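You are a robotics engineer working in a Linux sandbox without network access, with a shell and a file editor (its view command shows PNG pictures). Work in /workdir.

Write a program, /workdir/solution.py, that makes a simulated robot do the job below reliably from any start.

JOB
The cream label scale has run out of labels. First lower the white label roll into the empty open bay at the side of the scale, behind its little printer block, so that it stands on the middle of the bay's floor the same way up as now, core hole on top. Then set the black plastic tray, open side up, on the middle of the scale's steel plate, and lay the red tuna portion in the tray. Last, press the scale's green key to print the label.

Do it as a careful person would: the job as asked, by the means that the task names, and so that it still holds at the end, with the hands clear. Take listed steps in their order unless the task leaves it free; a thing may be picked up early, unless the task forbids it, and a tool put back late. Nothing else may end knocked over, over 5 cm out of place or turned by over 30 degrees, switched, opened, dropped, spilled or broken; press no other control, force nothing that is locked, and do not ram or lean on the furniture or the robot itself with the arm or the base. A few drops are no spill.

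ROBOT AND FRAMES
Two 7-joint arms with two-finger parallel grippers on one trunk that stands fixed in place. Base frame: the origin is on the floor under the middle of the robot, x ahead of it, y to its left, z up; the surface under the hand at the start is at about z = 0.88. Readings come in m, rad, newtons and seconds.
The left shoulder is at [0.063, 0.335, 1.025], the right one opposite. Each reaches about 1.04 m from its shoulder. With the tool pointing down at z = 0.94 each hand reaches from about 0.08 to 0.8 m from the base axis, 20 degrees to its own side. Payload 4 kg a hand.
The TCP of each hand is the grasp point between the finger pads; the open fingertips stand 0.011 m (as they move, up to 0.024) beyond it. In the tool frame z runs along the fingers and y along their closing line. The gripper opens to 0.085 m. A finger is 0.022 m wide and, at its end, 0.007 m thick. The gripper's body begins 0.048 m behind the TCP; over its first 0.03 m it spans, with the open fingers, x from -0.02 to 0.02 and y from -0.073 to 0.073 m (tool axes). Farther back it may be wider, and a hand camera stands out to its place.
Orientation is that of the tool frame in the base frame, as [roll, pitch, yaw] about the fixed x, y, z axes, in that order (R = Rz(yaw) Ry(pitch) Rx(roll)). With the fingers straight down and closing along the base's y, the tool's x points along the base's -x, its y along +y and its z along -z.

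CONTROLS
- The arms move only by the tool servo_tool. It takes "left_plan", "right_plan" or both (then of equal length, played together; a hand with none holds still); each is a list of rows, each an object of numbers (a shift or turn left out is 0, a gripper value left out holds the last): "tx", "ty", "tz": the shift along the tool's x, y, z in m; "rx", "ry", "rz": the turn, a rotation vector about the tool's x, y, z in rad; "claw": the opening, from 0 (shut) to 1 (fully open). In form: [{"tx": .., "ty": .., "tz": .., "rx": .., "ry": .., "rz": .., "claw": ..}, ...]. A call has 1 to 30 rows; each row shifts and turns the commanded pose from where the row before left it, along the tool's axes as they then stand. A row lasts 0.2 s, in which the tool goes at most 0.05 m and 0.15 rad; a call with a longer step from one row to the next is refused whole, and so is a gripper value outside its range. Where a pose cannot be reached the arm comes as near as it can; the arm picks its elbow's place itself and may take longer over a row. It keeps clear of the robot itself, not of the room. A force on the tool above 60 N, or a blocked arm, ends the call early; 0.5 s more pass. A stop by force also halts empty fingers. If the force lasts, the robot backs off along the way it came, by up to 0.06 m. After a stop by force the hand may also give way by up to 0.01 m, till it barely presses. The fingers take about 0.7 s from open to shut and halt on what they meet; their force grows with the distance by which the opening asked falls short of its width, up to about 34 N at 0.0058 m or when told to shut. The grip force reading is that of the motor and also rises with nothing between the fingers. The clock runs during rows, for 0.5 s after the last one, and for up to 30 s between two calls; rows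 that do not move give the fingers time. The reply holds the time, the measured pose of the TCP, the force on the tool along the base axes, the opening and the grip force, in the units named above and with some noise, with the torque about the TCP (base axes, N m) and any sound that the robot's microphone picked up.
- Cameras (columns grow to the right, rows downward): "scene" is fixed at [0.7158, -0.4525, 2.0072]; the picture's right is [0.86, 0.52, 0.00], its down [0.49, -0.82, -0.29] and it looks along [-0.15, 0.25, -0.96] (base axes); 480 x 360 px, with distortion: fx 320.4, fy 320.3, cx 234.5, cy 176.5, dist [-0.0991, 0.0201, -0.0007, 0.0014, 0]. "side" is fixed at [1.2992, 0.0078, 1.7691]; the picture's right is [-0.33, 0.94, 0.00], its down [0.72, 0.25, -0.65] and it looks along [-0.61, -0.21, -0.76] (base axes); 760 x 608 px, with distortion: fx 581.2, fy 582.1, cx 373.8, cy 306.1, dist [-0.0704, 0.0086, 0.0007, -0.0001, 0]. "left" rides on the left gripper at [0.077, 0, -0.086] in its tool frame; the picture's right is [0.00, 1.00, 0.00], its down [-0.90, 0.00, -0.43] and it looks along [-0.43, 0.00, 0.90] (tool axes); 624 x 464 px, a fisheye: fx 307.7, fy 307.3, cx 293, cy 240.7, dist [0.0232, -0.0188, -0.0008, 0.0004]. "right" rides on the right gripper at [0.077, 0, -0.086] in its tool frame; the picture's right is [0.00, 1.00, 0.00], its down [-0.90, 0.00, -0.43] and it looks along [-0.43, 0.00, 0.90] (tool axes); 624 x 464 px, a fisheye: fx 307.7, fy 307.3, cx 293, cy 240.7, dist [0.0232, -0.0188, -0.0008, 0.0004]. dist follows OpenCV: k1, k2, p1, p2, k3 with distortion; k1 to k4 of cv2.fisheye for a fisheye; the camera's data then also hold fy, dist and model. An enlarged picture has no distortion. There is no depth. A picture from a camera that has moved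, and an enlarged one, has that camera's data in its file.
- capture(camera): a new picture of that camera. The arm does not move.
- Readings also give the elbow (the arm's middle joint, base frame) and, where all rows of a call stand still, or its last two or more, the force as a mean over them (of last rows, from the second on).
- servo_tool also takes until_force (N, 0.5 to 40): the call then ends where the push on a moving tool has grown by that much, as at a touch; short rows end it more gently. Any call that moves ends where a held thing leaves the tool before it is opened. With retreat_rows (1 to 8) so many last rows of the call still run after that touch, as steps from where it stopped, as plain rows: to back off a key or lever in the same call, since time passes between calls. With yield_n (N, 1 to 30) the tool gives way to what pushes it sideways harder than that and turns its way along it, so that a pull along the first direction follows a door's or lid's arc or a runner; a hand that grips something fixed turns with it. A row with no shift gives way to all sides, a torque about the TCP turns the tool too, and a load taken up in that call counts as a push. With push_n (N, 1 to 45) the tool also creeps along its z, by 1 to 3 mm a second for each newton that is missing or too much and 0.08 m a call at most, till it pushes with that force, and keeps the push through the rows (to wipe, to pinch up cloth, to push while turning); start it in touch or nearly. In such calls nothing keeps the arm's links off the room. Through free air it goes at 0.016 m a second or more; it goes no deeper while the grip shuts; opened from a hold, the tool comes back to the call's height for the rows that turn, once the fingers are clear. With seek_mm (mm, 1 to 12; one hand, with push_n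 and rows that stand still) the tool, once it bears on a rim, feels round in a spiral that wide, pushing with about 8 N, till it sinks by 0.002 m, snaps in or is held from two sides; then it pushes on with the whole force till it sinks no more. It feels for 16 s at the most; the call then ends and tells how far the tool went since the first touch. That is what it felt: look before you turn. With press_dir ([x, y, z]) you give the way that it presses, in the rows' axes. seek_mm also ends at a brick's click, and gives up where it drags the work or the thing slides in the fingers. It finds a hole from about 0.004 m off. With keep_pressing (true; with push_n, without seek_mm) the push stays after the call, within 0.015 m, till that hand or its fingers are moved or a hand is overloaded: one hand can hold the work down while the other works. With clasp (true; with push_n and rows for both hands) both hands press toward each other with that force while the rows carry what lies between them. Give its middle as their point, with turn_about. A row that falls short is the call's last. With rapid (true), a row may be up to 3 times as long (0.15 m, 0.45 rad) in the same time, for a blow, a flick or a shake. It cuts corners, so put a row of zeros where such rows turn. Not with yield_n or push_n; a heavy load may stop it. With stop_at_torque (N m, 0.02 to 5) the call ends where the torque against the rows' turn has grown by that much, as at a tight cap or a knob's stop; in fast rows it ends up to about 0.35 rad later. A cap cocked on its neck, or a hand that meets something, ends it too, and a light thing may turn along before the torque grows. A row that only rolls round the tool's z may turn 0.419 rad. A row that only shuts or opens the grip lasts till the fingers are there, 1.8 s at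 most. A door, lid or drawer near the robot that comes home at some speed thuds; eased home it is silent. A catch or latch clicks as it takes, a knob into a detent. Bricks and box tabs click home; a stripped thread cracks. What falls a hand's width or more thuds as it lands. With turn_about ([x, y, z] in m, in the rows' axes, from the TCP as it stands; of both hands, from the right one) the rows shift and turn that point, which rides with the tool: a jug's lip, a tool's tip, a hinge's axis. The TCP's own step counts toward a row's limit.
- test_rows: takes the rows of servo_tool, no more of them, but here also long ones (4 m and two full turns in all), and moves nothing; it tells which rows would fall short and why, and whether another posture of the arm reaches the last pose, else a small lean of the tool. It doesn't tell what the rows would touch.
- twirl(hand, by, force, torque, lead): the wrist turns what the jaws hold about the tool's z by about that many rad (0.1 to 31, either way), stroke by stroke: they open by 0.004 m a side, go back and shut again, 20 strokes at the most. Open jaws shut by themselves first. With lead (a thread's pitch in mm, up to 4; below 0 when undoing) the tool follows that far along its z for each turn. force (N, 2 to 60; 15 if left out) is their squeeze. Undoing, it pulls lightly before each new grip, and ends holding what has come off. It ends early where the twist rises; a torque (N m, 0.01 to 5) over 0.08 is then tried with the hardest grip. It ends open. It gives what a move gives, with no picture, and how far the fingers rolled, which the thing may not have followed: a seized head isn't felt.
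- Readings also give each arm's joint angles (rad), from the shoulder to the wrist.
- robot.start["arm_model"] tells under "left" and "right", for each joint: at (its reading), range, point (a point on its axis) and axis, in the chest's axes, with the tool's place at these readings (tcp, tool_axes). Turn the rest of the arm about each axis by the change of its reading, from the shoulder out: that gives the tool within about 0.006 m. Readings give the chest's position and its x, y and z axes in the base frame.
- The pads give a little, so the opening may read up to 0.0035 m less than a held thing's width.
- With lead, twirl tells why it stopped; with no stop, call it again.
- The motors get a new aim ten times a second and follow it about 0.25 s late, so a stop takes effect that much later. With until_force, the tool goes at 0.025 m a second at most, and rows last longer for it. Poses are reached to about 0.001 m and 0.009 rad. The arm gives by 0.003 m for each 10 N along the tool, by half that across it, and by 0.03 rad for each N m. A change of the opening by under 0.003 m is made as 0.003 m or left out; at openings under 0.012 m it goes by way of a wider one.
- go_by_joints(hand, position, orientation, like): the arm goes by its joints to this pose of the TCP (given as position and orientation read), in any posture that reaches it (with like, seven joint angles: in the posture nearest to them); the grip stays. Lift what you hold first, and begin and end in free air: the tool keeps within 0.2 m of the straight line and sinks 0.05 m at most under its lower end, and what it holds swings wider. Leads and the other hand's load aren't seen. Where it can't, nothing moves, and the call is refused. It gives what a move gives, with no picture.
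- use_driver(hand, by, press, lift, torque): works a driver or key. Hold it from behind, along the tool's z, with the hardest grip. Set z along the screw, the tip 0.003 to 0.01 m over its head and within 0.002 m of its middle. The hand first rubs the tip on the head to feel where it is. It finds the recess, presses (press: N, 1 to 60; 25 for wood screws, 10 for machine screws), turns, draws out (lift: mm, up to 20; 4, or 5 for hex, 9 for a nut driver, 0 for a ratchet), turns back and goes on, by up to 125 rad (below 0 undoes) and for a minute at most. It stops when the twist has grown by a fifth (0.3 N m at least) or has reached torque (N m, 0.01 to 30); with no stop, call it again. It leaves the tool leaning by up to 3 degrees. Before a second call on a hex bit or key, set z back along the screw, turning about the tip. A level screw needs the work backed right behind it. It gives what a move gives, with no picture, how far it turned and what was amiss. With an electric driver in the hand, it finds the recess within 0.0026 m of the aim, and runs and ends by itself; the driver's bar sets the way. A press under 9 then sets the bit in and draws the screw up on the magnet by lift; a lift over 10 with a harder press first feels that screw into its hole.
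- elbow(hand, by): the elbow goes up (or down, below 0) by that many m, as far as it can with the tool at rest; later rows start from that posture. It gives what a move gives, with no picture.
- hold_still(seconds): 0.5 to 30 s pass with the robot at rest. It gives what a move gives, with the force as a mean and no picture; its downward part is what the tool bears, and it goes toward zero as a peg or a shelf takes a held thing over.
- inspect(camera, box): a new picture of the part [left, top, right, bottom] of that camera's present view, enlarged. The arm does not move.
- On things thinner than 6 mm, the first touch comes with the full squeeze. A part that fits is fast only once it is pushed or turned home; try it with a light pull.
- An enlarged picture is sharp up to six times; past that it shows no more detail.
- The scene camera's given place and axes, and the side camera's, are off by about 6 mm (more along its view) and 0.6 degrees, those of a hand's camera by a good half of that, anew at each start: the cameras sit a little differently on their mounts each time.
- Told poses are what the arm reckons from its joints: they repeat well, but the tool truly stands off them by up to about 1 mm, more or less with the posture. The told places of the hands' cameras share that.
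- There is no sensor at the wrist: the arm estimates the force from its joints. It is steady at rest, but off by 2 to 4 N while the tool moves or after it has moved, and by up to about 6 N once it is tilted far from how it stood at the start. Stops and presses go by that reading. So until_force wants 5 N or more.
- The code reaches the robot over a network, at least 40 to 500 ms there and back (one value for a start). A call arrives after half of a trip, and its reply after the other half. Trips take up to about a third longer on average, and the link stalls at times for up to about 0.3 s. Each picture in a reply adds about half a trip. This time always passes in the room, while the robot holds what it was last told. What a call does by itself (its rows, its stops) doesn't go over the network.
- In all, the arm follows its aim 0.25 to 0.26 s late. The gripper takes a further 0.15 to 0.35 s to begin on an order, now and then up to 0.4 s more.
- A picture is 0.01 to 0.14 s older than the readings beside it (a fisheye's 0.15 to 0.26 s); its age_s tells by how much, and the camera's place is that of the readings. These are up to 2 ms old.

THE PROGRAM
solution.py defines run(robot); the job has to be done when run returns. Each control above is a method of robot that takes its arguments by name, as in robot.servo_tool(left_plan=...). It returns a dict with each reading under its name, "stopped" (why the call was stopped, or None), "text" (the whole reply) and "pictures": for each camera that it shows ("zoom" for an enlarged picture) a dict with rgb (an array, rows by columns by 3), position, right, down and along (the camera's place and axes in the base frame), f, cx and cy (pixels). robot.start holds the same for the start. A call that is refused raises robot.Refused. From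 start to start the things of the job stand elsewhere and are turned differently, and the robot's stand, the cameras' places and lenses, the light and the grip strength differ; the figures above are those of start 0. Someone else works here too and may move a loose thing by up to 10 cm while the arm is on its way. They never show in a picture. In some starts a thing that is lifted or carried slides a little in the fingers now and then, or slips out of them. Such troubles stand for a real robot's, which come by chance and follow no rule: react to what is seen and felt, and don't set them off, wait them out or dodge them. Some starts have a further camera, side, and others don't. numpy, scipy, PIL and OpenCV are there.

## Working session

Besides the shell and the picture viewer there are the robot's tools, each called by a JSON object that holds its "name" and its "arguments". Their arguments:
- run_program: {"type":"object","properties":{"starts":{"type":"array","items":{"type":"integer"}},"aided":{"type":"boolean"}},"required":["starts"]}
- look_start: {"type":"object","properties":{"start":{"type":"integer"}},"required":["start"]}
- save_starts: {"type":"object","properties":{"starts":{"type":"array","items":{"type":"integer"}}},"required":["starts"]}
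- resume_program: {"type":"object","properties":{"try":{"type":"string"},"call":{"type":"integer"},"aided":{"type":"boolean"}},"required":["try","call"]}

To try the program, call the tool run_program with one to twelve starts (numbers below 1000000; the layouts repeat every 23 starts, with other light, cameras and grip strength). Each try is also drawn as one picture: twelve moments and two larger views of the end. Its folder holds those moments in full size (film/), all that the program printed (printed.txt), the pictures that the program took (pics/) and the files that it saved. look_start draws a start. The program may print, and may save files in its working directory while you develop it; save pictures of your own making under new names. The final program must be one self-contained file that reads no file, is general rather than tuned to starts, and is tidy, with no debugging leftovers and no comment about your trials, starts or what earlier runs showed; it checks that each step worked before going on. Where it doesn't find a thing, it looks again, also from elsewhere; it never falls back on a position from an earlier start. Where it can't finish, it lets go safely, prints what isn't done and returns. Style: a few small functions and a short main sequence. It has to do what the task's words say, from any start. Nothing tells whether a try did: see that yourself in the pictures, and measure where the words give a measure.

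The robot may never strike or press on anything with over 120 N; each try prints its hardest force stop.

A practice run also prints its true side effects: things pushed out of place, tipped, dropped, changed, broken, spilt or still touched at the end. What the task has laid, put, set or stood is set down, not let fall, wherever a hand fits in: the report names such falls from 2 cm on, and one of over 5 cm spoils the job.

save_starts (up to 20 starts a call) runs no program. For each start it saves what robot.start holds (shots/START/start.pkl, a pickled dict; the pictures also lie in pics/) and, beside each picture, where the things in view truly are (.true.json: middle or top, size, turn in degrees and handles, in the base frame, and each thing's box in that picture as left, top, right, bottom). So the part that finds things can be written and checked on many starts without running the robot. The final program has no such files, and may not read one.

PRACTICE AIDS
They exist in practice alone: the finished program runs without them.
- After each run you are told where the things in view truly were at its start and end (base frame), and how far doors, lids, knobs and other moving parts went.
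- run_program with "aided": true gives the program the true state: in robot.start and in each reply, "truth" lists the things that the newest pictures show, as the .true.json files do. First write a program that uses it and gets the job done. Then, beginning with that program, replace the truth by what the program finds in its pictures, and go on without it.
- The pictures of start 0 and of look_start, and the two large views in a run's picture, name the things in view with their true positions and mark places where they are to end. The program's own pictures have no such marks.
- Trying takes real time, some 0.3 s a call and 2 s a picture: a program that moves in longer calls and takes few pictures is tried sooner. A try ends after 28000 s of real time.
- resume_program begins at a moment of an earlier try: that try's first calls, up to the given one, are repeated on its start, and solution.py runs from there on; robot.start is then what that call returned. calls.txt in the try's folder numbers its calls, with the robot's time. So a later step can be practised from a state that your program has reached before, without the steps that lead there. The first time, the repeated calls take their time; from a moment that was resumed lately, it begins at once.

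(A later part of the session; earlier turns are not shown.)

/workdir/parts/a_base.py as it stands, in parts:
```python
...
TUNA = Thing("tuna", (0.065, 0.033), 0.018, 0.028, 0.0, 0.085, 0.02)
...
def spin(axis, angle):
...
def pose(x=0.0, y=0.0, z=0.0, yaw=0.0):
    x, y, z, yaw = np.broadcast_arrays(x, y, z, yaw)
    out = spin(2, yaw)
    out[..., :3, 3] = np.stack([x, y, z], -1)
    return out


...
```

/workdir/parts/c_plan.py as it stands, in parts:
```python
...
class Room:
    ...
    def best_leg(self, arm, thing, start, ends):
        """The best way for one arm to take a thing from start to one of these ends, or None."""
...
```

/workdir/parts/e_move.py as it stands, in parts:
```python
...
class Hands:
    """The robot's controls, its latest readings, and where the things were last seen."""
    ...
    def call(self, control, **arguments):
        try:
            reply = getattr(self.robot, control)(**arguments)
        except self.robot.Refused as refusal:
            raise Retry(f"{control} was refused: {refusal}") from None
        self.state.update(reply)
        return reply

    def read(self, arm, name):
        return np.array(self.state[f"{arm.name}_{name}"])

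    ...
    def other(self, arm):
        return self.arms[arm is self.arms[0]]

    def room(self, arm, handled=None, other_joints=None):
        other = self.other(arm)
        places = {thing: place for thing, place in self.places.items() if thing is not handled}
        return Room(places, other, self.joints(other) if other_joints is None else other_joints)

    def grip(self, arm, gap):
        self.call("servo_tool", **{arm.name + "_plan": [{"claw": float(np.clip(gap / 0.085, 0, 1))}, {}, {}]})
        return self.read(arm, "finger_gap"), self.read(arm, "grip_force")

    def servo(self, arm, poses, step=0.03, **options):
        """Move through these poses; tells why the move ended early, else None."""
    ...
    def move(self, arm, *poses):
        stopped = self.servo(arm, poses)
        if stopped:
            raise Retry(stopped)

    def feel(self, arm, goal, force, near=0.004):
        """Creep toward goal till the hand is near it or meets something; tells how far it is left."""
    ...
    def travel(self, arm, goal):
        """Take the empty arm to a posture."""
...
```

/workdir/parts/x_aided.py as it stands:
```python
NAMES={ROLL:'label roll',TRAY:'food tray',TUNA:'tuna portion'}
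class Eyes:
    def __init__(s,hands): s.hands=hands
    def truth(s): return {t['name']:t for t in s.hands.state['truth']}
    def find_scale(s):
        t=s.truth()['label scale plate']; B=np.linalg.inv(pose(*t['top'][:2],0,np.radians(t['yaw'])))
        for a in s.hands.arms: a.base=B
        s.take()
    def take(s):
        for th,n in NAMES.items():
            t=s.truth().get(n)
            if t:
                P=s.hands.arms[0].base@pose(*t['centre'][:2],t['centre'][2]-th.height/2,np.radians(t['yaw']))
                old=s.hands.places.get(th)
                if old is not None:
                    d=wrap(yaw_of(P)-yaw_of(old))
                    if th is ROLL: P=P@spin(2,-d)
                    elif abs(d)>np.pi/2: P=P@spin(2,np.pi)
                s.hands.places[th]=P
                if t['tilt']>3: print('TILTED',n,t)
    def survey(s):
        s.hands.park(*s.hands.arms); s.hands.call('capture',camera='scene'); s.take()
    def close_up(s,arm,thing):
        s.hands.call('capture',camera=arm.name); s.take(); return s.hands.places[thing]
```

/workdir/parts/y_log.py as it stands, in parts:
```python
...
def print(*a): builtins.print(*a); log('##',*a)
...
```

{"name": "run_program", "arguments": {"starts": [9,32], "aided": true}}

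```text
start 9: the program ran to its end; ended at 185 s after 89 calls; force stops 0; side effects: portion tuna broken; picture: runs/016_start9/film.png
truly, at the start (base frame, m): label roll middle [0.367, 0.169, 0.91], turned -53.0 degrees; label roll bay top [0.593, 0.31, 0.892], turned 180.0 degrees; food tray middle [0.446, 0.566, 0.902], turned -25.0 degrees; label scale plate top [0.83, 0.32, 0.985], turned 180.0 degrees; tuna portion middle [0.639, 0.803, 0.894], turned 72.0 degrees; label scale print key middle [0.705, 0.54, 0.946], slid to -0.0 (shut 0.0, open 0.005)
truly, at the end (base frame, m): label roll middle [0.367, 0.169, 0.91], turned -53.0 degrees; label roll bay top [0.593, 0.31, 0.892], turned 180.0 degrees; food tray middle [0.446, 0.566, 0.902], turned -25.0 degrees; label scale plate top [0.83, 0.32, 0.985], turned 180.0 degrees; tuna portion middle [0.64, 0.808, 0.894], turned 70.0 degrees; label scale print key middle [0.705, 0.54, 0.946], slid to -0.0 (shut 0.0, open 0.005)
truly, parts that move: label scale print key slides from 0 (shut) to 5 (open) mm: -0 at the start, -0 to -0 on the way, -0 at the end; label scale tare key slides from 0 (shut) to 5 (open) mm: -0 at the start, -0 to -0 on the way, -0 at the end; label scale pan slides from -3 (shut) to 9 (open) mm: -0 at the start, -0 to -0 on the way, -0 at the end; label scale salmon key slides from 0 (shut) to 5 (open) mm: -0 at the start, -0 to -0 on the way, -0 at the end; label scale clam key slides from 0 (shut) to 5 (open) mm: -0 at the start, -0 to -0 on the way, -0 at the end; label scale octopus key slides from 0 (shut) to 5 (open) mm: -0 at the start, -0 to -0 on the way, -0 at the end; label scale bass key slides from 0 (shut) to 5 (open) mm: -0 at the start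, -0 to -0 on the way, -0 at the end; label scale sole key slides from 0 (shut) to 5 (open) mm: -0 at the start, -0 to -0 on the way, -0 at the end
roll 79.5 k3 1.9s 80.1/1.6 > 80.1/1.9
roll 79.0 k3 2.0s 80.1/1.3 > 80.1/2.1
roll 78.5 k3 2.0s 80.1/1.6 > 80.1/1.8
roll 78.0 k3 1.8s 79.6/16.4 > 79.6/16.8
roll 77.0 k3 1.8s 79.6/16.7 > 79.6/17.0
roll 76.0 k3 1.9s 79.6/20.8 > 79.6/20.3
tuna 60.7 k0 1.3s 61.6/7.5 > 61.6/7.1
tuna 60.7 k1 2.3s 61.9/0.2! > 61.9/0.1
tuna 57.2 k2 2.3s 57.2/0.0! > 57.2/0.5
tuna 53.7 k3 2.4s 55.1/0.1! > 55.1/0.0
tuna 50.2 k4 2.2s 52.5/0.7! > 50.4/2.4
tuna 50.2 k0 1.3s 50.7/1.1 > 50.7/1.3
tuna 46.7 k1 2.5s 50.4/0.8! > 47.3/2.9
tuna 46.7 k2 2.1s 46.8/10.3! > 47.3/2.0
tuna 46.7 k3 2.1s 50.4/0.0! > 47.6/1.2
tuna 43.2 k4 2.8s 45.2/8.4 > 45.2/8.0
tuna 43.2 k0 1.5s 45.2/8.5 > 45.2/8.9
tuna 43.2 k1 1.5s 45.2/8.2 > 45.2/9.1
tuna 43.2 k2 2.3s 44.7/10.8 > 44.7/10.9
tuna 43.2 k3 2.1s 45.2/9.8 > 45.2/10.0
tuna 43.2 k4 2.8s 44.7/10.8 > 44.7/10.9

start 32: the program ran to its end; ended at 189 s after 93 calls; force stops 0; side effects: portion tuna broken; picture: runs/016_start32/film.png
truly, at the start (base frame, m): label roll middle [0.367, 0.169, 0.91], turned -53.0 degrees; label roll bay top [0.593, 0.31, 0.892], turned 180.0 degrees; food tray middle [0.446, 0.566, 0.902], turned -25.0 degrees; label scale plate top [0.83, 0.32, 0.985], turned 180.0 degrees; tuna portion middle [0.639, 0.803, 0.894], turned 72.0 degrees; label scale print key middle [0.705, 0.54, 0.946], slid to -0.0 (shut 0.0, open 0.005)
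truly, at the end (base frame, m): label roll middle [0.415, 0.179, 0.91], turned -57.0 degrees; label roll bay top [0.593, 0.31, 0.892], turned 180.0 degrees; food tray middle [0.446, 0.566, 0.902], turned -25.0 degrees; label scale plate top [0.83, 0.32, 0.985], turned 180.0 degrees; tuna portion middle [0.641, 0.807, 0.894], turned 70.0 degrees; label scale print key middle [0.705, 0.54, 0.946], slid to -0.0 (shut 0.0, open 0.005)
truly, parts that move: label scale print key slides from 0 (shut) to 5 (open) mm: -0 at the start, -0 to -0 on the way, -0 at the end; label scale tare key slides from 0 (shut) to 5 (open) mm: -0 at the start, -0 to -0 on the way, -0 at the end; label scale pan slides from -3 (shut) to 9 (open) mm: -0 at the start, -0 to -0 on the way, -0 at the end; label scale salmon key slides from 0 (shut) to 5 (open) mm: -0 at the start, -0 to -0 on the way, -0 at the end; label scale clam key slides from 0 (shut) to 5 (open) mm: -0 at the start, -0 to -0 on the way, -0 at the end; label scale octopus key slides from 0 (shut) to 5 (open) mm: -0 at the start, -0 to -0 on the way, -0 at the end; label scale bass key slides from 0 (shut) to 5 (open) mm: -0 at the start, -0 to -0 on the way, -0 at the end; label scale sole key slides from 0 (shut) to 5 (open) mm: -0 at the start, -0 to -0 on the way, -0 at the end
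roll 79.5 k3 1.8s 79.9/3.0 > 79.9/3.7
roll 79.0 k3 2.4s 79.9/2.4 > 79.9/2.1
roll 78.5 k3 2.0s 79.9/2.4 > 79.9/2.8
roll 78.0 k3 1.8s 78.8/1.8 > 78.8/2.2
roll 77.0 k3 2.0s 78.0/2.5 > 78.0/3.0
roll 76.0 k3 2.0s 76.7/1.9 > 76.7/2.5
tuna 60.7 k0 2.4s 60.8/0.0! > 60.8/0.1
tuna 57.2 k1 1.8s 57.5/4.4 > 57.5/4.7
tuna 57.2 k2 1.8s 58.3/2.9 > 58.3/2.8
tuna 57.2 k3 2.0s 58.3/3.9 > 58.3/2.9
tuna 57.2 k4 2.2s 58.1/3.4 > 58.1/3.7
tuna 57.2 k0 1.4s 58.1/3.3 > 58.1/4.0
tuna 57.2 k1 1.8s 58.1/3.9 > 58.1/4.0
tuna 57.2 k2 1.8s 57.5/5.2 > 57.5/5.7
tuna 57.2 k3 2.1s 58.3/3.6 > 58.3/3.2
tuna 57.2 k4 2.2s 58.1/3.3 > 58.1/3.2
tuna 57.2 k0 1.4s 58.1/2.9 > 58.1/3.3
tuna 57.2 k1 1.7s 58.1/3.2 > 58.1/3.8
tuna 57.2 k2 1.9s 58.1/3.5 > 58.1/3.6
tuna 57.2 k3 2.2s 58.1/4.3 > 58.1/3.9
tuna 57.2 k4 2.4s 58.1/0.0! > 58.1/0.0
```

```bash
cd /workdir
cat > exp_f.py <<'EOF'
import json,time
def run(robot):
    hands=Hands(robot); eyes=Eyes(hands); eyes.find_scale(); eyes.survey(); rng=np.random.default_rng(time.time_ns()%2**31)
    P=hands.places[TUNA]
    leg=max((hands.room(a,TUNA,hands.other(a).rest).best_leg(a,TUNA,P,P[None]) for a in hands.arms),key=worth); arm=leg.arm
    hands.travel(arm,leg.joints); P=eyes.close_up(arm,TUNA); T=P@leg.pick
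    hands.move(arm,T@pose(z=-0.06)); hands.feel(arm,T,7)
    w=0.0647; out=[]
    for k in range(24):
        if k%3==0: P=eyes.close_up(arm,TUNA)
        f=dict(roll=rng.choice([-4,0,0,4]),dz=rng.choice([0,0.004,0.008]),along=rng.choice([-0.012,0,0.012]),lat=rng.choice([-0.002,0,0.002]),
               extra=rng.choice([0.006,0.01,0.014,0.02])+rng.uniform(0,0.003),lift=rng.choice([0,0,1]),inter=0.003,w=w)
        T=P@pose(f['along'],f['lat'],f['dz']+0.014+0.001*(f['roll']!=0))@spin(0,np.radians(f['roll']))@pose(z=-0.014)@leg.pick
        hands.grip(arm,min(0.085,w+f['extra'])); hands.servo(arm,[T])
        a=w-f['inter']; up=(np.linalg.inv(T)[:3,:3]@[0,0,0.0008]).tolist(); up=dict(zip(('tx','ty','tz'),up))
        rows=[dict(up,claw=a/0.085),up,up,up,{},{}] if f['lift'] else [{'claw':a/0.085},{},{}]
        hands.call('servo_tool',**{arm.name+'_plan':rows}); f['stop']=bool(hands.state['stopped']); f['g1']=float(hands.read(arm,'finger_gap')); f['f1']=float(hands.read(arm,'grip_force'))
        hands.call('hold_still',seconds=0.7); f['g2']=float(hands.read(arm,'finger_gap')); f['f2']=float(hands.read(arm,'grip_force')); f['a']=a
        out.append({k:float(v) for k,v in f.items()})
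        w=min(w,f['g2']+f['f2']/2300+0.0005) if f['stop'] or f['f2']<1.8 else w
        if w<0.0505: break
    hands.grip(arm,0.085)
    json.dump(out,open('trials.json','w')); print(len(out),'trials',sum(o['stop'] for o in out),'stops')
EOF
cd parts; cat a_base.py b_arm.py c_plan.py e_move.py x_aided.py ../exp_f.py > ../solution.py
```

```text
(no output)
```

{"name": "run_program", "arguments": {"starts": [9,32,55,3], "aided": true}}

```text
start 9: the program ran to its end; ended at 90 s after 55 calls; force stops 0; side effects: portion tuna broken; picture: runs/017_start9/film.png
truly, at the start (base frame, m): label roll middle [0.367, 0.169, 0.91], turned -53.0 degrees; label roll bay top [0.593, 0.31, 0.892], turned 180.0 degrees; food tray middle [0.446, 0.566, 0.902], turned -25.0 degrees; label scale plate top [0.83, 0.32, 0.985], turned 180.0 degrees; tuna portion middle [0.639, 0.803, 0.894], turned 72.0 degrees; label scale print key middle [0.705, 0.54, 0.946], slid to -0.0 (shut 0.0, open 0.005)
truly, at the end (base frame, m): label roll middle [0.367, 0.169, 0.91], turned -53.0 degrees; label roll bay top [0.593, 0.31, 0.892], turned 180.0 degrees; food tray middle [0.446, 0.566, 0.902], turned -25.0 degrees; label scale plate top [0.83, 0.32, 0.985], turned 180.0 degrees; tuna portion middle [0.639, 0.809, 0.894], turned 64.0 degrees; label scale print key middle [0.705, 0.54, 0.946], slid to -0.0 (shut 0.0, open 0.005); label scale tare key middle [0.775, 0.54, 0.946], slid to -0.0 (shut 0.0, open 0.005); label scale salmon key middle [0.858, 0.565, 0.946], slid to -0.0 (shut 0.0, open 0.005); label scale octopus key middle [0.914, 0.565, 0.946], slid to -0.0 (shut 0.0, open 0.005); label scale clam key middle [0.858, 0.515, 0.946], slid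 to -0.0 (shut 0.0, open 0.005); label scale bass key middle [0.914, 0.515, 0.946], slid to -0.0 (shut 0.0, open 0.005); label scale sole key middle [0.97, 0.565, 0.946], slid to -0.0 (shut 0.0, open 0.005); label scale prawn key middle [0.97, 0.515, 0.946], slid to -0.0 (shut 0.0, open 0.005)
truly, parts that move: label scale print key slides from 0 (shut) to 5 (open) mm: -0 at the start, -0 to -0 on the way, -0 at the end; label scale tare key slides from 0 (shut) to 5 (open) mm: -0 at the start, -0 to -0 on the way, -0 at the end; label scale salmon key slides from 0 (shut) to 5 (open) mm: -0 at the start, -0 to -0 on the way, -0 at the end; label scale clam key slides from 0 (shut) to 5 (open) mm: -0 at the start, -0 to -0 on the way, -0 at the end; label scale octopus key slides from 0 (shut) to 5 (open) mm: -0 at the start, -0 to -0 on the way, -0 at the end; label scale bass key slides from 0 (shut) to 5 (open) mm: -0 at the start, -0 to -0 on the way, -0 at the end; label scale sole key slides from 0 (shut) to 5 (open) mm: -0 at the start, -0 to -0 on the way, -0 at the end; label scale prawn key slides from 0 (shut) to 5 (open) mm: -0 at the start, -0 to -0 on the way, -0 at the end
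10 trials 6.0 stops

start 32: the program ran to its end; ended at 189 s after 117 calls; force stops 0; side effects: none; picture: runs/017_start32/film.png
truly, at the start (base frame, m): label roll middle [0.367, 0.169, 0.91], turned -53.0 degrees; label roll bay top [0.593, 0.31, 0.892], turned 180.0 degrees; food tray middle [0.446, 0.566, 0.902], turned -25.0 degrees; label scale plate top [0.83, 0.32, 0.985], turned 180.0 degrees; tuna portion middle [0.639, 0.803, 0.894], turned 72.0 degrees; label scale print key middle [0.705, 0.54, 0.946], slid to -0.0 (shut 0.0, open 0.005)
truly, at the end (base frame, m): label roll middle [0.367, 0.169, 0.91], turned -53.0 degrees; label roll bay top [0.593, 0.31, 0.892], turned 180.0 degrees; food tray middle [0.446, 0.566, 0.902], turned -25.0 degrees; label scale plate top [0.83, 0.32, 0.985], turned 180.0 degrees; tuna portion middle [0.642, 0.82, 0.894], turned 65.0 degrees; label scale print key middle [0.705, 0.54, 0.946], slid to -0.0 (shut 0.0, open 0.005); label scale tare key middle [0.775, 0.54, 0.946], slid to -0.0 (shut 0.0, open 0.005); label scale salmon key middle [0.858, 0.565, 0.946], slid to -0.0 (shut 0.0, open 0.005); label scale octopus key middle [0.914, 0.565, 0.946], slid to -0.0 (shut 0.0, open 0.005); label scale clam key middle [0.858, 0.515, 0.946], slid to -0.0 (shut 0.0, open 0.005); label scale bass key middle [0.914, 0.515, 0.946], slid to -0.0 (shut 0.0, open 0.005); label scale sole key middle [0.97, 0.565, 0.946], slid to -0.0 (shut 0.0, open 0.005)
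truly, parts that move: label scale print key slides from 0 (shut) to 5 (open) mm: -0 at the start, -0 to -0 on the way, -0 at the end; label scale tare key slides from 0 (shut) to 5 (open) mm: -0 at the start, -0 to -0 on the way, -0 at the end; label scale salmon key slides from 0 (shut) to 5 (open) mm: -0 at the start, -0 to -0 on the way, -0 at the end; label scale clam key slides from 0 (shut) to 5 (open) mm: -0 at the start, -0 to -0 on the way, -0 at the end; label scale octopus key slides from 0 (shut) to 5 (open) mm: -0 at the start, -0 to -0 on the way, -0 at the end; label scale bass key slides from 0 (shut) to 5 (open) mm: -0 at the start, -0 to -0 on the way, -0 at the end; label scale sole key slides from 0 (shut) to 5 (open) mm: -0 at the start, -0 to -0 on the way, -0 at the end; label scale prawn key slides from 0 (shut) to 5 (open) mm: -0 at the start, -0 to -0 on the way, -0 at the end
24 trials 2.0 stops

start 55: the program ran to its end; ended at 165 s after 117 calls; force stops 0; side effects: portion tuna broken; picture: runs/017_start55/film.png
truly, at the start (base frame, m): label roll middle [0.367, 0.169, 0.91], turned -53.0 degrees; label roll bay top [0.593, 0.31, 0.892], turned 180.0 degrees; food tray middle [0.446, 0.566, 0.902], turned -25.0 degrees; label scale plate top [0.83, 0.32, 0.985], turned 180.0 degrees; tuna portion middle [0.639, 0.803, 0.894], turned 72.0 degrees; label scale print key middle [0.705, 0.54, 0.946], slid to -0.0 (shut 0.0, open 0.005)
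truly, at the end (base frame, m): label roll middle [0.367, 0.169, 0.91], turned -53.0 degrees; label roll bay top [0.593, 0.31, 0.892], turned 180.0 degrees; food tray middle [0.446, 0.566, 0.902], turned -25.0 degrees; label scale plate top [0.83, 0.32, 0.985], turned 180.0 degrees; tuna portion middle [0.644, 0.814, 0.894], turned 64.0 degrees; label scale print key middle [0.705, 0.54, 0.946], slid to -0.0 (shut 0.0, open 0.005); label scale tare key middle [0.775, 0.54, 0.946], slid to -0.0 (shut 0.0, open 0.005); label scale salmon key middle [0.858, 0.565, 0.946], slid to -0.0 (shut 0.0, open 0.005); label scale clam key middle [0.858, 0.515, 0.946], slid to -0.0 (shut 0.0, open 0.005); label scale octopus key middle [0.914, 0.565, 0.946], slid to -0.0 (shut 0.0, open 0.005); label scale bass key middle [0.914, 0.515, 0.946], slid to -0.0 (shut 0.0, open 0.005); label scale sole key middle [0.97, 0.565, 0.946], slid to -0.0 (shut 0.0, open 0.005); label scale prawn key middle [0.97, 0.515, 0.946], slid to -0.0 (shut 0.0, open 0.005)
truly, parts that move: label scale print key slides from 0 (shut) to 5 (open) mm: -0 at the start, -0 to -0 on the way, -0 at the end; label scale tare key slides from 0 (shut) to 5 (open) mm: -0 at the start, -0 to -0 on the way, -0 at the end; label scale salmon key slides from 0 (shut) to 5 (open) mm: -0 at the start, -0 to -0 on the way, -0 at the end; label scale clam key slides from 0 (shut) to 5 (open) mm: -0 at the start, -0 to -0 on the way, -0 at the end; label scale octopus key slides from 0 (shut) to 5 (open) mm: -0 at the start, -0 to -0 on the way, -0 at the end; label scale bass key slides from 0 (shut) to 5 (open) mm: -0 at the start, -0 to -0 on the way, -0 at the end; label scale sole key slides from 0 (shut) to 5 (open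) mm: -0 at the start, -0 to -0 on the way, -0 at the end; label scale prawn key slides from 0 (shut) to 5 (open) mm: -0 at the start, -0 to -0 on the way, -0 at the end
24 trials 4.0 stops

start 3: the program ran to its end; ended at 179 s after 117 calls; force stops 0; side effects: none; picture: runs/017_start3/film.png
truly, at the start (base frame, m): label roll middle [0.431, 0.42, 0.91], turned -161.0 degrees; label roll bay top [0.593, 0.26, 0.892], turned 180.0 degrees; food tray middle [0.544, 0.738, 0.902], turned -49.0 degrees; label scale plate top [0.83, 0.27, 0.985], turned 180.0 degrees; tuna portion middle [0.288, 0.838, 0.894], turned -100.0 degrees; label scale print key middle [0.705, 0.49, 0.946], slid to -0.0 (shut 0.0, open 0.005)
truly, at the end (base frame, m): label roll middle [0.431, 0.42, 0.91], turned -161.0 degrees; label roll bay top [0.593, 0.26, 0.892], turned 180.0 degrees; food tray middle [0.544, 0.738, 0.902], turned -49.0 degrees; label scale plate top [0.83, 0.27, 0.985], turned 180.0 degrees; tuna portion middle [0.287, 0.836, 0.894], turned -113.0 degrees; label scale print key middle [0.705, 0.49, 0.946], slid to -0.0 (shut 0.0, open 0.005)
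truly, parts that move: label scale print key slides from 0 (shut) to 5 (open) mm: -0 at the start, -0 to -0 on the way, -0 at the end
24 trials 2.0 stops
```

```bash
cd /workdir; cat > showtr.py <<'EOF'
import json,glob,sys
for f in sorted(glob.glob(f'runs/{sys.argv[1]}*/trials.json')):
    print(f)
    for o in json.load(open(f)):
        print(f" roll{o['roll']:+.0f} dz{o['dz']*1e3:.0f} al{o['along']*1e3:+03.0f} lat{o['lat']*1e3:+.0f} ex{o['extra']*1e3:02.0f} L{o['lift']:.0f} ask{o['a']*1e3:.1f} {o['g1']*1e3:.1f}/{o['f1']} {o['g2']*1e3:.1f}/{o['f2']} {'!!!' if o['stop'] else ''}")
EOF
python showtr.py 017
```

```text
runs/017_start3/trials.json
 roll+4 dz8 al-12 lat+2 ex22 L1 ask61.7 62.4/0.1 62.4/0.0 
 roll+0 dz8 al-12 lat+0 ex21 L0 ask59.9 60.8/1.7 61.1/2.5 
 roll+0 dz8 al-12 lat+2 ex07 L0 ask59.9 61.1/4.4 61.1/4.6 
 roll+0 dz4 al-12 lat-2 ex14 L0 ask59.9 61.6/5.5 61.6/5.6 
 roll+0 dz8 al-12 lat+0 ex14 L1 ask59.9 69.7/0.1 60.1/0.0 !!!
 roll+0 dz8 al-12 lat+0 ex12 L0 ask57.6 59.5/4.4 59.5/4.5 
 roll-4 dz0 al+12 lat+2 ex06 L1 ask57.6 59.5/6.1 59.5/6.2 
 roll+0 dz0 al+12 lat+2 ex12 L0 ask57.6 60.1/5.5 60.1/5.0 
 roll+0 dz8 al+00 lat-2 ex21 L0 ask57.6 59.3/5.4 59.3/5.4 
 roll+0 dz4 al-12 lat-2 ex21 L0 ask57.6 60.3/7.3 60.8/7.9 
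 roll+4 dz8 al+12 lat+2 ex22 L0 ask57.6 58.8/3.3 58.8/2.6 !!!
 roll+0 dz0 al-12 lat+0 ex23 L1 ask57.4 60.1/7.2 60.1/7.0 
 roll+0 dz4 al+12 lat-2 ex21 L0 ask57.4 60.1/7.4 60.1/7.5 
 roll-4 dz0 al+00 lat-2 ex21 L1 ask57.4 60.1/6.2 60.1/6.9 
 roll-4 dz0 al+00 lat+0 ex06 L1 ask57.4 59.5/7.2 59.5/6.5 
 roll+0 dz0 al-12 lat-2 ex22 L0 ask57.4 60.1/8.6 60.1/8.2 
 roll+0 dz4 al+00 lat+2 ex15 L1 ask57.4 59.5/8.4 59.5/7.5 
 roll+4 dz4 al+00 lat+2 ex08 L0 ask57.4 59.5/6.7 59.5/6.4 
 roll+4 dz0 al-12 lat+2 ex15 L0 ask57.4 59.5/7.4 60.1/7.2 
 roll+0 dz4 al-12 lat-2 ex22 L1 ask57.4 59.5/7.3 59.5/7.1 
 roll-4 dz0 al-12 lat+2 ex07 L0 ask57.4 59.5/6.5 59.5/6.2 
 roll-4 dz8 al-12 lat+2 ex16 L0 ask57.4 59.3/5.5 59.3/5.4 
 roll-4 dz0 al-12 lat-2 ex14 L0 ask57.4 60.1/6.6 60.1/7.0 
 roll+4 dz4 al+00 lat+0 ex07 L0 ask57.4 59.5/7.0 59.5/6.8 
runs/017_start32/trials.json
 roll+4 dz8 al+00 lat+0 ex16 L0 ask61.7 62.4/0.7 62.4/0.2 
 roll+4 dz4 al+00 lat+2 ex21 L1 ask60.0 61.3/2.8 61.3/2.9 !!!
 roll+0 dz4 al+00 lat+0 ex22 L0 ask60.0 61.6/5.6 61.6/4.9 
 roll+0 dz8 al+00 lat+2 ex07 L1 ask60.0 58.3/6.0 61.3/0.0 !!!
 roll+0 dz8 al+00 lat-2 ex11 L1 ask58.8 59.9/2.4 59.9/2.6 
 roll-4 dz8 al-12 lat-2 ex15 L1 ask58.8 58.9/0.7 58.9/0.4 
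 roll+0 dz4 al-12 lat+2 ex14 L0 ask56.6 59.7/11.6 59.7/11.0 
 roll-4 dz8 al+00 lat-2 ex11 L0 ask56.6 58.1/7.5 58.3/7.4 
 roll+4 dz8 al+00 lat-2 ex15 L0 ask56.6 58.9/6.4 58.9/6.6 
 roll-4 dz8 al-12 lat-2 ex12 L0 ask56.6 58.1/5.1 58.1/4.9 
 roll-4 dz0 al+00 lat-2 ex12 L1 ask56.6 59.1/11.6 58.9/11.3 
 roll+4 dz4 al+12 lat+2 ex10 L0 ask56.6 58.9/8.5 58.9/8.2 
 roll-4 dz4 al+12 lat+0 ex07 L0 ask56.6 58.9/7.9 58.9/8.2 
 roll+0 dz0 al+00 lat+0 ex07 L0 ask56.6 59.1/9.7 59.7/10.4 
 roll+4 dz8 al-12 lat+2 ex12 L0 ask56.6 58.3/6.0 58.3/6.0 
 roll+0 dz0 al+12 lat+2 ex17 L1 ask56.6 58.9/8.1 58.9/7.6 
 roll+0 dz8 al+12 lat+0 ex07 L0 ask56.6 58.3/6.0 58.3/6.4 
 roll+4 dz0 al-12 lat+2 ex07 L0 ask56.6 58.9/9.5 58.9/9.4 
 roll+0 dz4 al+12 lat-2 ex11 L0 ask56.6 58.9/8.7 58.9/8.7 
 roll-4 dz8 al+12 lat+2 ex11 L0 ask56.6 57.5/4.1 57.5/3.9 
 roll+4 dz0 al+00 lat+2 ex22 L0 ask56.6 59.1/9.3 59.1/9.8 
 roll+0 dz4 al+00 lat+0 ex16 L0 ask56.6 59.1/10.9 59.1/10.8 
 roll+0 dz0 al-12 lat-2 ex22 L0 ask56.6 59.1/10.0 59.1/10.3 
 roll+0 dz4 al+12 lat+2 ex23 L0 ask56.6 59.1/8.7 59.1/8.5 
runs/017_start55/trials.json
 roll-4 dz4 al+00 lat-2 ex16 L1 ask61.7 60.5/1.3 60.5/0.9 !!!
 roll+0 dz0 al+12 lat+2 ex10 L1 ask58.4 60.5/6.0 60.5/5.6 
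 roll+4 dz8 al+00 lat+2 ex14 L0 ask58.4 58.5/3.8 58.5/3.4 
 roll+0 dz8 al+12 lat-2 ex07 L1 ask58.4 58.8/0.9 58.8/0.7 
 roll+0 dz4 al+12 lat+2 ex07 L0 ask56.6 59.6/10.6 59.1/9.7 
 roll+0 dz0 al-12 lat+0 ex22 L0 ask56.6 59.9/10.5 59.9/11.2 
 roll+4 dz0 al-12 lat+2 ex20 L1 ask56.6 58.8/9.0 58.8/9.5 
 roll+4 dz8 al+12 lat+2 ex15 L1 ask56.6 57.7/2.7 57.7/2.5 
 roll+0 dz0 al+12 lat+2 ex14 L1 ask56.6 59.6/10.1 59.6/10.4 
 roll-4 dz8 al+00 lat-2 ex15 L0 ask56.6 58.0/3.3 58.0/3.4 
 roll+0 dz0 al+00 lat+0 ex10 L1 ask56.6 59.6/10.2 59.6/10.3 
 roll+0 dz0 al+00 lat+0 ex16 L0 ask56.6 59.6/10.6 59.6/10.0 
 roll+0 dz4 al+00 lat+2 ex12 L1 ask56.6 58.8/9.0 58.8/8.9 
 roll+4 dz8 al-12 lat+0 ex07 L0 ask56.6 57.7/3.3 57.7/4.3 
 roll+0 dz8 al-12 lat+0 ex16 L1 ask56.6 57.1/2.0 57.1/1.9 
 roll-4 dz8 al+12 lat-2 ex11 L1 ask56.6 56.0/4.4 56.0/3.7 
 roll+0 dz0 al+00 lat+2 ex12 L0 ask56.6 59.6/10.2 59.6/10.3 
 roll+0 dz8 al+00 lat+2 ex12 L1 ask56.6 64.7/2.2 66.4/1.0 !!!
 roll+0 dz0 al+00 lat+0 ex17 L1 ask56.6 58.5/4.5 58.5/5.0 
 roll+4 dz0 al+00 lat+0 ex06 L0 ask56.6 58.5/4.3 58.5/4.9 
 roll+4 dz0 al+12 lat+0 ex20 L1 ask56.6 57.1/0.4 57.1/0.3 !!!
 roll+0 dz0 al+00 lat-2 ex07 L1 ask54.7 55.2/0.0 55.2/0.7 !!!
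 roll+0 dz0 al-12 lat-2 ex17 L0 ask53.0 54.0/2.0 54.0/1.9 
 roll+0 dz8 al-12 lat-2 ex20 L0 ask53.0 53.2/0.5 53.2/0.8 
runs/017_start9/trials.json
 roll+4 dz0 al-12 lat+2 ex08 L0 ask61.7 61.9/0.0 61.9/0.1 !!!
 roll-4 dz0 al-12 lat-2 ex11 L1 ask59.4 59.5/0.1 59.5/0.1 !!!
 roll+4 dz4 al-12 lat+2 ex16 L0 ask57.0 58.0/0.7 58.0/0.9 
 roll+0 dz8 al+12 lat+0 ex09 L1 ask55.9 56.4/1.1 56.4/1.6 !!!
 roll+4 dz4 al-12 lat+2 ex23 L0 ask54.6 55.6/5.8 55.6/5.4 
 roll-4 dz0 al+00 lat+2 ex20 L0 ask54.6 54.9/0.2 55.1/0.1 !!!
 roll-4 dz4 al+00 lat+0 ex06 L1 ask52.6 55.6/0.1 52.8/0.3 !!!
 roll+0 dz4 al-12 lat+2 ex11 L0 ask50.4 50.7/5.6 50.7/5.4 
 roll+4 dz8 al+12 lat-2 ex13 L1 ask50.4 50.7/0.7 50.7/0.0 
 roll+0 dz4 al+12 lat+2 ex08 L0 ask48.2 48.9/10.5 49.1/1.1 !!!
```

```bash
cd /workdir
cat > exp_g.py <<'EOF'
import json,time
def run(robot):
    hands=Hands(robot); eyes=Eyes(hands); eyes.find_scale(); eyes.survey(); rng=np.random.default_rng(time.time_ns()%2**31)
    P=hands.places[TUNA]
    leg=max((hands.room(a,TUNA,hands.other(a).rest).best_leg(a,TUNA,P,P[None]) for a in hands.arms),key=worth); arm=leg.arm
    hands.travel(arm,leg.joints); P=eyes.close_up(arm,TUNA); T=P@leg.pick
    hands.move(arm,T@pose(z=-0.06)); hands.feel(arm,T,7)
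    out=[]
    for k in range(12):
        if k%4==0: P=eyes.close_up(arm,TUNA)
        hands.servo(arm,[P@pose(rng.uniform(-.002,.002),rng.uniform(-.002,.002),0,rng.uniform(-.04,.04))@leg.pick])
        g,f=hands.grip(arm,ASK); st=hands.state['stopped']; out.append(f"{g*1000:.1f}/{f}{'!' if st else ''}")
        hands.grip(arm,0.085)
        if f<3: break
    print(' '.join(out))
ASK=0.058
EOF
cd parts; cat a_base.py b_arm.py c_plan.py e_move.py x_aided.py ../exp_g.py > ../solution.py
```

```text
(no output)
```

{"name": "run_program", "arguments": {"starts": [9,55,3,2,4,6,7,8], "aided": true}}

```text
start 9: the program ran to its end; ended at 43 s after 23 calls; force stops 0; side effects: portion tuna broken; picture: runs/018_start9/film.png
truly, at the start (base frame, m): label roll middle [0.367, 0.169, 0.91], turned -53.0 degrees; label roll bay top [0.593, 0.31, 0.892], turned 180.0 degrees; food tray middle [0.446, 0.566, 0.902], turned -25.0 degrees; label scale plate top [0.83, 0.32, 0.985], turned 180.0 degrees; tuna portion middle [0.639, 0.803, 0.894], turned 72.0 degrees; label scale print key middle [0.705, 0.54, 0.946], slid to -0.0 (shut 0.0, open 0.005)
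truly, at the end (base frame, m): label roll middle [0.367, 0.169, 0.91], turned -53.0 degrees; label roll bay top [0.593, 0.31, 0.892], turned 180.0 degrees; food tray middle [0.446, 0.566, 0.902], turned -25.0 degrees; label scale plate top [0.83, 0.32, 0.985], turned 180.0 degrees; tuna portion middle [0.64, 0.805, 0.894], turned 70.0 degrees; label scale print key middle [0.705, 0.54, 0.946], slid to -0.0 (shut 0.0, open 0.005); label scale tare key middle [0.775, 0.54, 0.946], slid to -0.0 (shut 0.0, open 0.005); label scale salmon key middle [0.858, 0.565, 0.946], slid to -0.0 (shut 0.0, open 0.005); label scale clam key middle [0.858, 0.515, 0.946], slid to -0.0 (shut 0.0, open 0.005); label scale octopus key middle [0.914, 0.565, 0.946], slid to -0.0 (shut 0.0, open 0.005); label scale bass key middle [0.914, 0.515, 0.946], slid to -0.0 (shut 0.0, open 0.005); label scale sole key middle [0.97, 0.565, 0.946], slid to -0.0 (shut 0.0, open 0.005); label scale prawn key middle [0.97, 0.515, 0.946], slid to -0.0 (shut 0.0, open 0.005)
truly, parts that move: label scale print key slides from 0 (shut) to 5 (open) mm: -0 at the start, -0 to -0 on the way, -0 at the end; label scale tare key slides from 0 (shut) to 5 (open) mm: -0 at the start, -0 to -0 on the way, -0 at the end; label scale salmon key slides from 0 (shut) to 5 (open) mm: -0 at the start, -0 to -0 on the way, -0 at the end; label scale clam key slides from 0 (shut) to 5 (open) mm: -0 at the start, -0 to -0 on the way, -0 at the end; label scale octopus key slides from 0 (shut) to 5 (open) mm: -0 at the start, -0 to -0 on the way, -0 at the end; label scale bass key slides from 0 (shut) to 5 (open) mm: -0 at the start, -0 to -0 on the way, -0 at the end; label scale sole key slides from 0 (shut) to 5 (open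) mm: -0 at the start, -0 to -0 on the way, -0 at the end; label scale prawn key slides from 0 (shut) to 5 (open) mm: -0 at the start, -0 to -0 on the way, -0 at the end
60.3/12.3 60.1/7.8 60.1/7.6 58.0/0.7!

start 55: the program ran to its end; ended at 77 s after 51 calls; force stops 0; side effects: none; picture: runs/018_start55/film.png
truly, at the start (base frame, m): label roll middle [0.367, 0.169, 0.91], turned -53.0 degrees; label roll bay top [0.593, 0.31, 0.892], turned 180.0 degrees; food tray middle [0.446, 0.566, 0.902], turned -25.0 degrees; label scale plate top [0.83, 0.32, 0.985], turned 180.0 degrees; tuna portion middle [0.639, 0.803, 0.894], turned 72.0 degrees; label scale print key middle [0.705, 0.54, 0.946], slid to -0.0 (shut 0.0, open 0.005)
truly, at the end (base frame, m): label roll middle [0.367, 0.169, 0.91], turned -53.0 degrees; label roll bay top [0.593, 0.31, 0.892], turned 180.0 degrees; food tray middle [0.446, 0.566, 0.902], turned -25.0 degrees; label scale plate top [0.83, 0.32, 0.985], turned 180.0 degrees; tuna portion middle [0.643, 0.81, 0.894], turned 67.0 degrees; label scale print key middle [0.705, 0.54, 0.946], slid to -0.0 (shut 0.0, open 0.005); label scale tare key middle [0.775, 0.54, 0.946], slid to -0.0 (shut 0.0, open 0.005); label scale salmon key middle [0.858, 0.565, 0.946], slid to -0.0 (shut 0.0, open 0.005); label scale clam key middle [0.858, 0.515, 0.946], slid to -0.0 (shut 0.0, open 0.005); label scale octopus key middle [0.914, 0.565, 0.946], slid to -0.0 (shut 0.0, open 0.005); label scale bass key middle [0.914, 0.515, 0.946], slid to -0.0 (shut 0.0, open 0.005); label scale sole key middle [0.97, 0.565, 0.946], slid to -0.0 (shut 0.0, open 0.005); label scale prawn key middle [0.97, 0.515, 0.946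], slid to -0.0 (shut 0.0, open 0.005)
truly, parts that move: label scale print key slides from 0 (shut) to 5 (open) mm: -0 at the start, -0 to -0 on the way, -0 at the end; label scale tare key slides from 0 (shut) to 5 (open) mm: -0 at the start, -0 to -0 on the way, -0 at the end; label scale salmon key slides from 0 (shut) to 5 (open) mm: -0 at the start, -0 to -0 on the way, -0 at the end; label scale clam key slides from 0 (shut) to 5 (open) mm: -0 at the start, -0 to -0 on the way, -0 at the end; label scale octopus key slides from 0 (shut) to 5 (open) mm: -0 at the start, -0 to -0 on the way, -0 at the end; label scale bass key slides from 0 (shut) to 5 (open) mm: -0 at the start, -0 to -0 on the way, -0 at the end; label scale sole key slides from 0 (shut) to 5 (open) mm: -0 at the start, -0 to -0 on the way, -0 at the end; label scale prawn key slides from 0 (shut) to 5 (open) mm: -0 at the start, -0 to -0 on the way, -0 at the end
60.8/9.5 60.8/9.0 60.5/9.9 60.8/8.7 60.8/9.5 60.8/9.2 60.5/10.2 60.5/8.6 60.8/8.7 60.8/8.1 60.8/7.7 60.8/8.4

start 3: the program ran to its end; ended at 88 s after 51 calls; force stops 0; side effects: none; picture: runs/018_start3/film.png
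truly, at the start (base frame, m): label roll middle [0.431, 0.42, 0.91], turned -161.0 degrees; label roll bay top [0.593, 0.26, 0.892], turned 180.0 degrees; food tray middle [0.544, 0.738, 0.902], turned -49.0 degrees; label scale plate top [0.83, 0.27, 0.985], turned 180.0 degrees; tuna portion middle [0.288, 0.838, 0.894], turned -100.0 degrees; label scale print key middle [0.705, 0.49, 0.946], slid to -0.0 (shut 0.0, open 0.005)
truly, at the end (base frame, m): label roll middle [0.431, 0.42, 0.91], turned -161.0 degrees; label roll bay top [0.593, 0.26, 0.892], turned 180.0 degrees; food tray middle [0.544, 0.738, 0.902], turned -49.0 degrees; label scale plate top [0.83, 0.27, 0.985], turned 180.0 degrees; tuna portion middle [0.284, 0.838, 0.894], turned -103.0 degrees; label scale print key middle [0.705, 0.49, 0.946], slid to -0.0 (shut 0.0, open 0.005)
truly, parts that move: label scale print key slides from 0 (shut) to 5 (open) mm: -0 at the start, -0 to -0 on the way, -0 at the end
61.1/10.6 61.6/10.2 61.1/10.0 61.1/9.3 61.1/10.7 61.6/10.8 61.6/10.9 61.1/9.6 61.6/10.6 61.1/10.0 61.1/10.0 61.6/11.2

start 2: the program ran to its end; ended at 93 s after 57 calls; force stops 0; side effects: none; picture: runs/018_start2/film.png
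truly, at the start (base frame, m): label roll middle [0.528, -0.129, 0.91], turned -66.0 degrees; label roll bay top [0.639, -0.2, 0.892], turned 135.0 degrees; food tray middle [0.576, 0.086, 0.902], turned 34.0 degrees; label scale plate top [0.813, -0.361, 0.985], turned 135.0 degrees; tuna portion middle [0.702, 0.304, 0.894], turned -132.0 degrees; label scale print key middle [0.88, -0.117, 0.946], slid to -0.0 (shut 0.0, open 0.005)
truly, at the end (base frame, m): label roll middle [0.528, -0.129, 0.91], turned -66.0 degrees; label roll bay top [0.639, -0.2, 0.892], turned 135.0 degrees; food tray middle [0.576, 0.086, 0.902], turned 34.0 degrees; label scale plate top [0.813, -0.361, 0.985], turned 135.0 degrees; tuna portion middle [0.705, 0.304, 0.894], turned -138.0 degrees; label scale print key middle [0.88, -0.117, 0.946], slid to -0.0 (shut 0.0, open 0.005)
truly, parts that move: label scale print key slides from 0 (shut) to 5 (open) mm: -0 at the start, -0 to -0 on the way, -0 at the end
61.9/8.3 61.6/8.6 61.9/8.0 61.6/7.9 61.9/7.2 61.9/7.6 61.9/7.5 61.9/7.3 61.9/7.3 61.9/8.6 61.9/7.9 61.9/7.8

start 4: the program ran to its end; ended at 95 s after 52 calls; force stops 0; side effects: none; picture: runs/018_start4/film.png
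truly, at the start (base frame, m): label roll middle [0.361, 0.343, 0.91], turned 146.0 degrees; label roll bay top [0.593, 0.26, 0.892], turned 180.0 degrees; food tray middle [0.538, 0.54, 0.902], turned 103.0 degrees; label scale plate top [0.83, 0.27, 0.985], turned 180.0 degrees; tuna portion middle [0.612, 0.881, 0.894], turned 84.0 degrees; label scale print key middle [0.705, 0.49, 0.946], slid to -0.0 (shut 0.0, open 0.005)
truly, at the end (base frame, m): label roll middle [0.361, 0.343, 0.91], turned 146.0 degrees; label roll bay top [0.593, 0.26, 0.892], turned 180.0 degrees; food tray middle [0.538, 0.54, 0.902], turned 103.0 degrees; label scale plate top [0.83, 0.27, 0.985], turned 180.0 degrees; tuna portion middle [0.611, 0.885, 0.894], turned 81.0 degrees; label scale print key middle [0.705, 0.49, 0.946], slid to -0.0 (shut 0.0, open 0.005); label scale tare key middle [0.775, 0.49, 0.946], slid to -0.0 (shut 0.0, open 0.005); label scale salmon key middle [0.858, 0.515, 0.946], slid to -0.0 (shut 0.0, open 0.005)
truly, parts that move: label scale print key slides from 0 (shut) to 5 (open) mm: -0 at the start, -0 to -0 on the way, -0 at the end; label scale tare key slides from 0 (shut) to 5 (open) mm: -0 at the start, -0 to -0 on the way, -0 at the end; label scale salmon key slides from 0 (shut) to 5 (open) mm: -0 at the start, -0 to -0 on the way, -0 at the end; label scale octopus key slides from 0 (shut) to 5 (open) mm: -0 at the start, -0 to -0 on the way, -0 at the end; label scale clam key slides from 0 (shut) to 5 (open) mm: -0 at the start, -0 to -0 on the way, -0 at the end
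61.2/8.9 60.8/8.8 60.8/10.9 60.8/8.9 60.8/9.4 60.8/10.8 61.2/10.2 60.8/9.1 60.8/9.1 61.2/11.0 60.8/9.2 60.8/11.2

start 6: the program ran to its end; ended at 93 s after 53 calls; force stops 0; side effects: none; picture: runs/018_start6/film.png
truly, at the start (base frame, m): label roll middle [0.438, -0.159, 0.91], turned -70.0 degrees; label roll bay top [0.639, -0.2, 0.892], turned 135.0 degrees; food tray middle [0.692, 0.118, 0.902], turned -104.0 degrees; label scale plate top [0.813, -0.36, 0.985], turned 135.0 degrees; tuna portion middle [0.896, 0.431, 0.894], turned -130.0 degrees; label scale print key middle [0.88, -0.116, 0.946], slid to -0.0 (shut 0.0, open 0.005)
truly, at the end (base frame, m): label roll middle [0.438, -0.159, 0.91], turned -70.0 degrees; label roll bay top [0.639, -0.2, 0.892], turned 135.0 degrees; food tray middle [0.692, 0.118, 0.902], turned -104.0 degrees; label scale plate top [0.813, -0.36, 0.985], turned 135.0 degrees; tuna portion middle [0.901, 0.438, 0.894], turned -129.0 degrees; label scale print key middle [0.88, -0.116, 0.946], slid to -0.0 (shut 0.0, open 0.005)
truly, parts that move: label scale print key slides from 0 (shut) to 5 (open) mm: -0 at the start, -0 to -0 on the way, -0 at the end
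61.1/10.8 61.1/9.8 60.8/10.0 60.8/11.5 61.1/10.7 61.1/10.0 60.8/10.3 61.1/10.1 61.1/10.0 60.8/11.7 61.1/10.3 61.1/10.1

start 7: the program ran to its end; ended at 92 s after 53 calls; force stops 0; side effects: none; picture: runs/018_start7/film.png
truly, at the start (base frame, m): label roll middle [0.33, -0.078, 0.91], turned 55.0 degrees; label roll bay top [0.603, -0.235, 0.892], turned 135.0 degrees; food tray middle [0.664, 0.142, 0.902], turned -134.0 degrees; label scale plate top [0.778, -0.396, 0.985], turned 135.0 degrees; tuna portion middle [0.891, 0.165, 0.894], turned 25.0 degrees; label scale print key middle [0.845, -0.152, 0.946], slid to -0.0 (shut 0.0, open 0.005)
truly, at the end (base frame, m): label roll middle [0.33, -0.078, 0.91], turned 55.0 degrees; label roll bay top [0.603, -0.235, 0.892], turned 135.0 degrees; food tray middle [0.664, 0.142, 0.902], turned -134.0 degrees; label scale plate top [0.778, -0.396, 0.985], turned 135.0 degrees; tuna portion middle [0.898, 0.168, 0.894], turned 22.0 degrees; label scale print key middle [0.845, -0.152, 0.946], slid to -0.0 (shut 0.0, open 0.005); label scale tare key middle [0.894, -0.202, 0.946], slid to -0.0 (shut 0.0, open 0.005); label scale salmon key middle [0.971, -0.243, 0.946], slid to -0.0 (shut 0.0, open 0.005); label scale clam key middle [0.936, -0.278, 0.946], slid to -0.0 (shut 0.0, open 0.005)
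truly, parts that move: label scale print key slides from 0 (shut) to 5 (open) mm: -0 at the start, -0 to -0 on the way, -0 at the end; label scale tare key slides from 0 (shut) to 5 (open) mm: -0 at the start, -0 to -0 on the way, -0 at the end; label scale salmon key slides from 0 (shut) to 5 (open) mm: -0 at the start, -0 to -0 on the way, -0 at the end; label scale clam key slides from 0 (shut) to 5 (open) mm: -0 at the start, -0 to -0 on the way, -0 at the end
60.8/11.9 61.2/12.1 60.8/11.8 60.8/11.7 61.2/11.8 60.8/11.9 61.2/11.8 61.2/11.9 60.8/11.4 61.2/12.0 60.8/11.7 61.6/12.5

start 8: the program ran to its end; ended at 104 s after 54 calls; force stops 0; side effects: none; picture: runs/018_start8/film.png
truly, at the start (base frame, m): label roll middle [0.472, -0.185, 0.91], turned -91.0 degrees; label roll bay top [0.603, -0.235, 0.892], turned 135.0 degrees; food tray middle [0.524, -0.026, 0.902], turned -38.0 degrees; label scale plate top [0.778, -0.396, 0.985], turned 135.0 degrees; tuna portion middle [0.788, 0.149, 0.894], turned 22.0 degrees; label scale print key middle [0.845, -0.152, 0.946], slid to -0.0 (shut 0.0, open 0.005)
truly, at the end (base frame, m): label roll middle [0.472, -0.185, 0.91], turned -91.0 degrees; label roll bay top [0.603, -0.235, 0.892], turned 135.0 degrees; food tray middle [0.524, -0.026, 0.902], turned -38.0 degrees; label scale plate top [0.778, -0.396, 0.985], turned 135.0 degrees; tuna portion middle [0.796, 0.145, 0.894], turned 16.0 degrees; label scale print key middle [0.845, -0.152, 0.946], slid to -0.0 (shut 0.0, open 0.005); label scale tare key middle [0.894, -0.202, 0.946], slid to -0.0 (shut 0.0, open 0.005); label scale salmon key middle [0.971, -0.243, 0.946], slid to -0.0 (shut 0.0, open 0.005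); label scale clam key middle [0.936, -0.278, 0.946], slid to -0.0 (shut 0.0, open 0.005)
truly, parts that move: label scale print key slides from 0 (shut) to 5 (open) mm: -0 at the start, -0 to -0 on the way, -0 at the end; label scale pan slides from -3 (shut) to 9 (open) mm: -0 at the start, -0 to -0 on the way, -0 at the end; label scale tare key slides from 0 (shut) to 5 (open) mm: -0 at the start, -0 to -0 on the way, -0 at the end; label scale salmon key slides from 0 (shut) to 5 (open) mm: -0 at the start, -0 to -0 on the way, -0 at the end; label scale clam key slides from 0 (shut) to 5 (open) mm: -0 at the start, -0 to -0 on the way, -0 at the end
61.2/11.2 61.2/10.4 61.2/8.9 61.2/8.5 61.2/10.7 61.2/9.0 61.6/11.0 61.2/9.1 61.2/8.8 61.2/10.4 61.2/8.9 61.2/9.2
```

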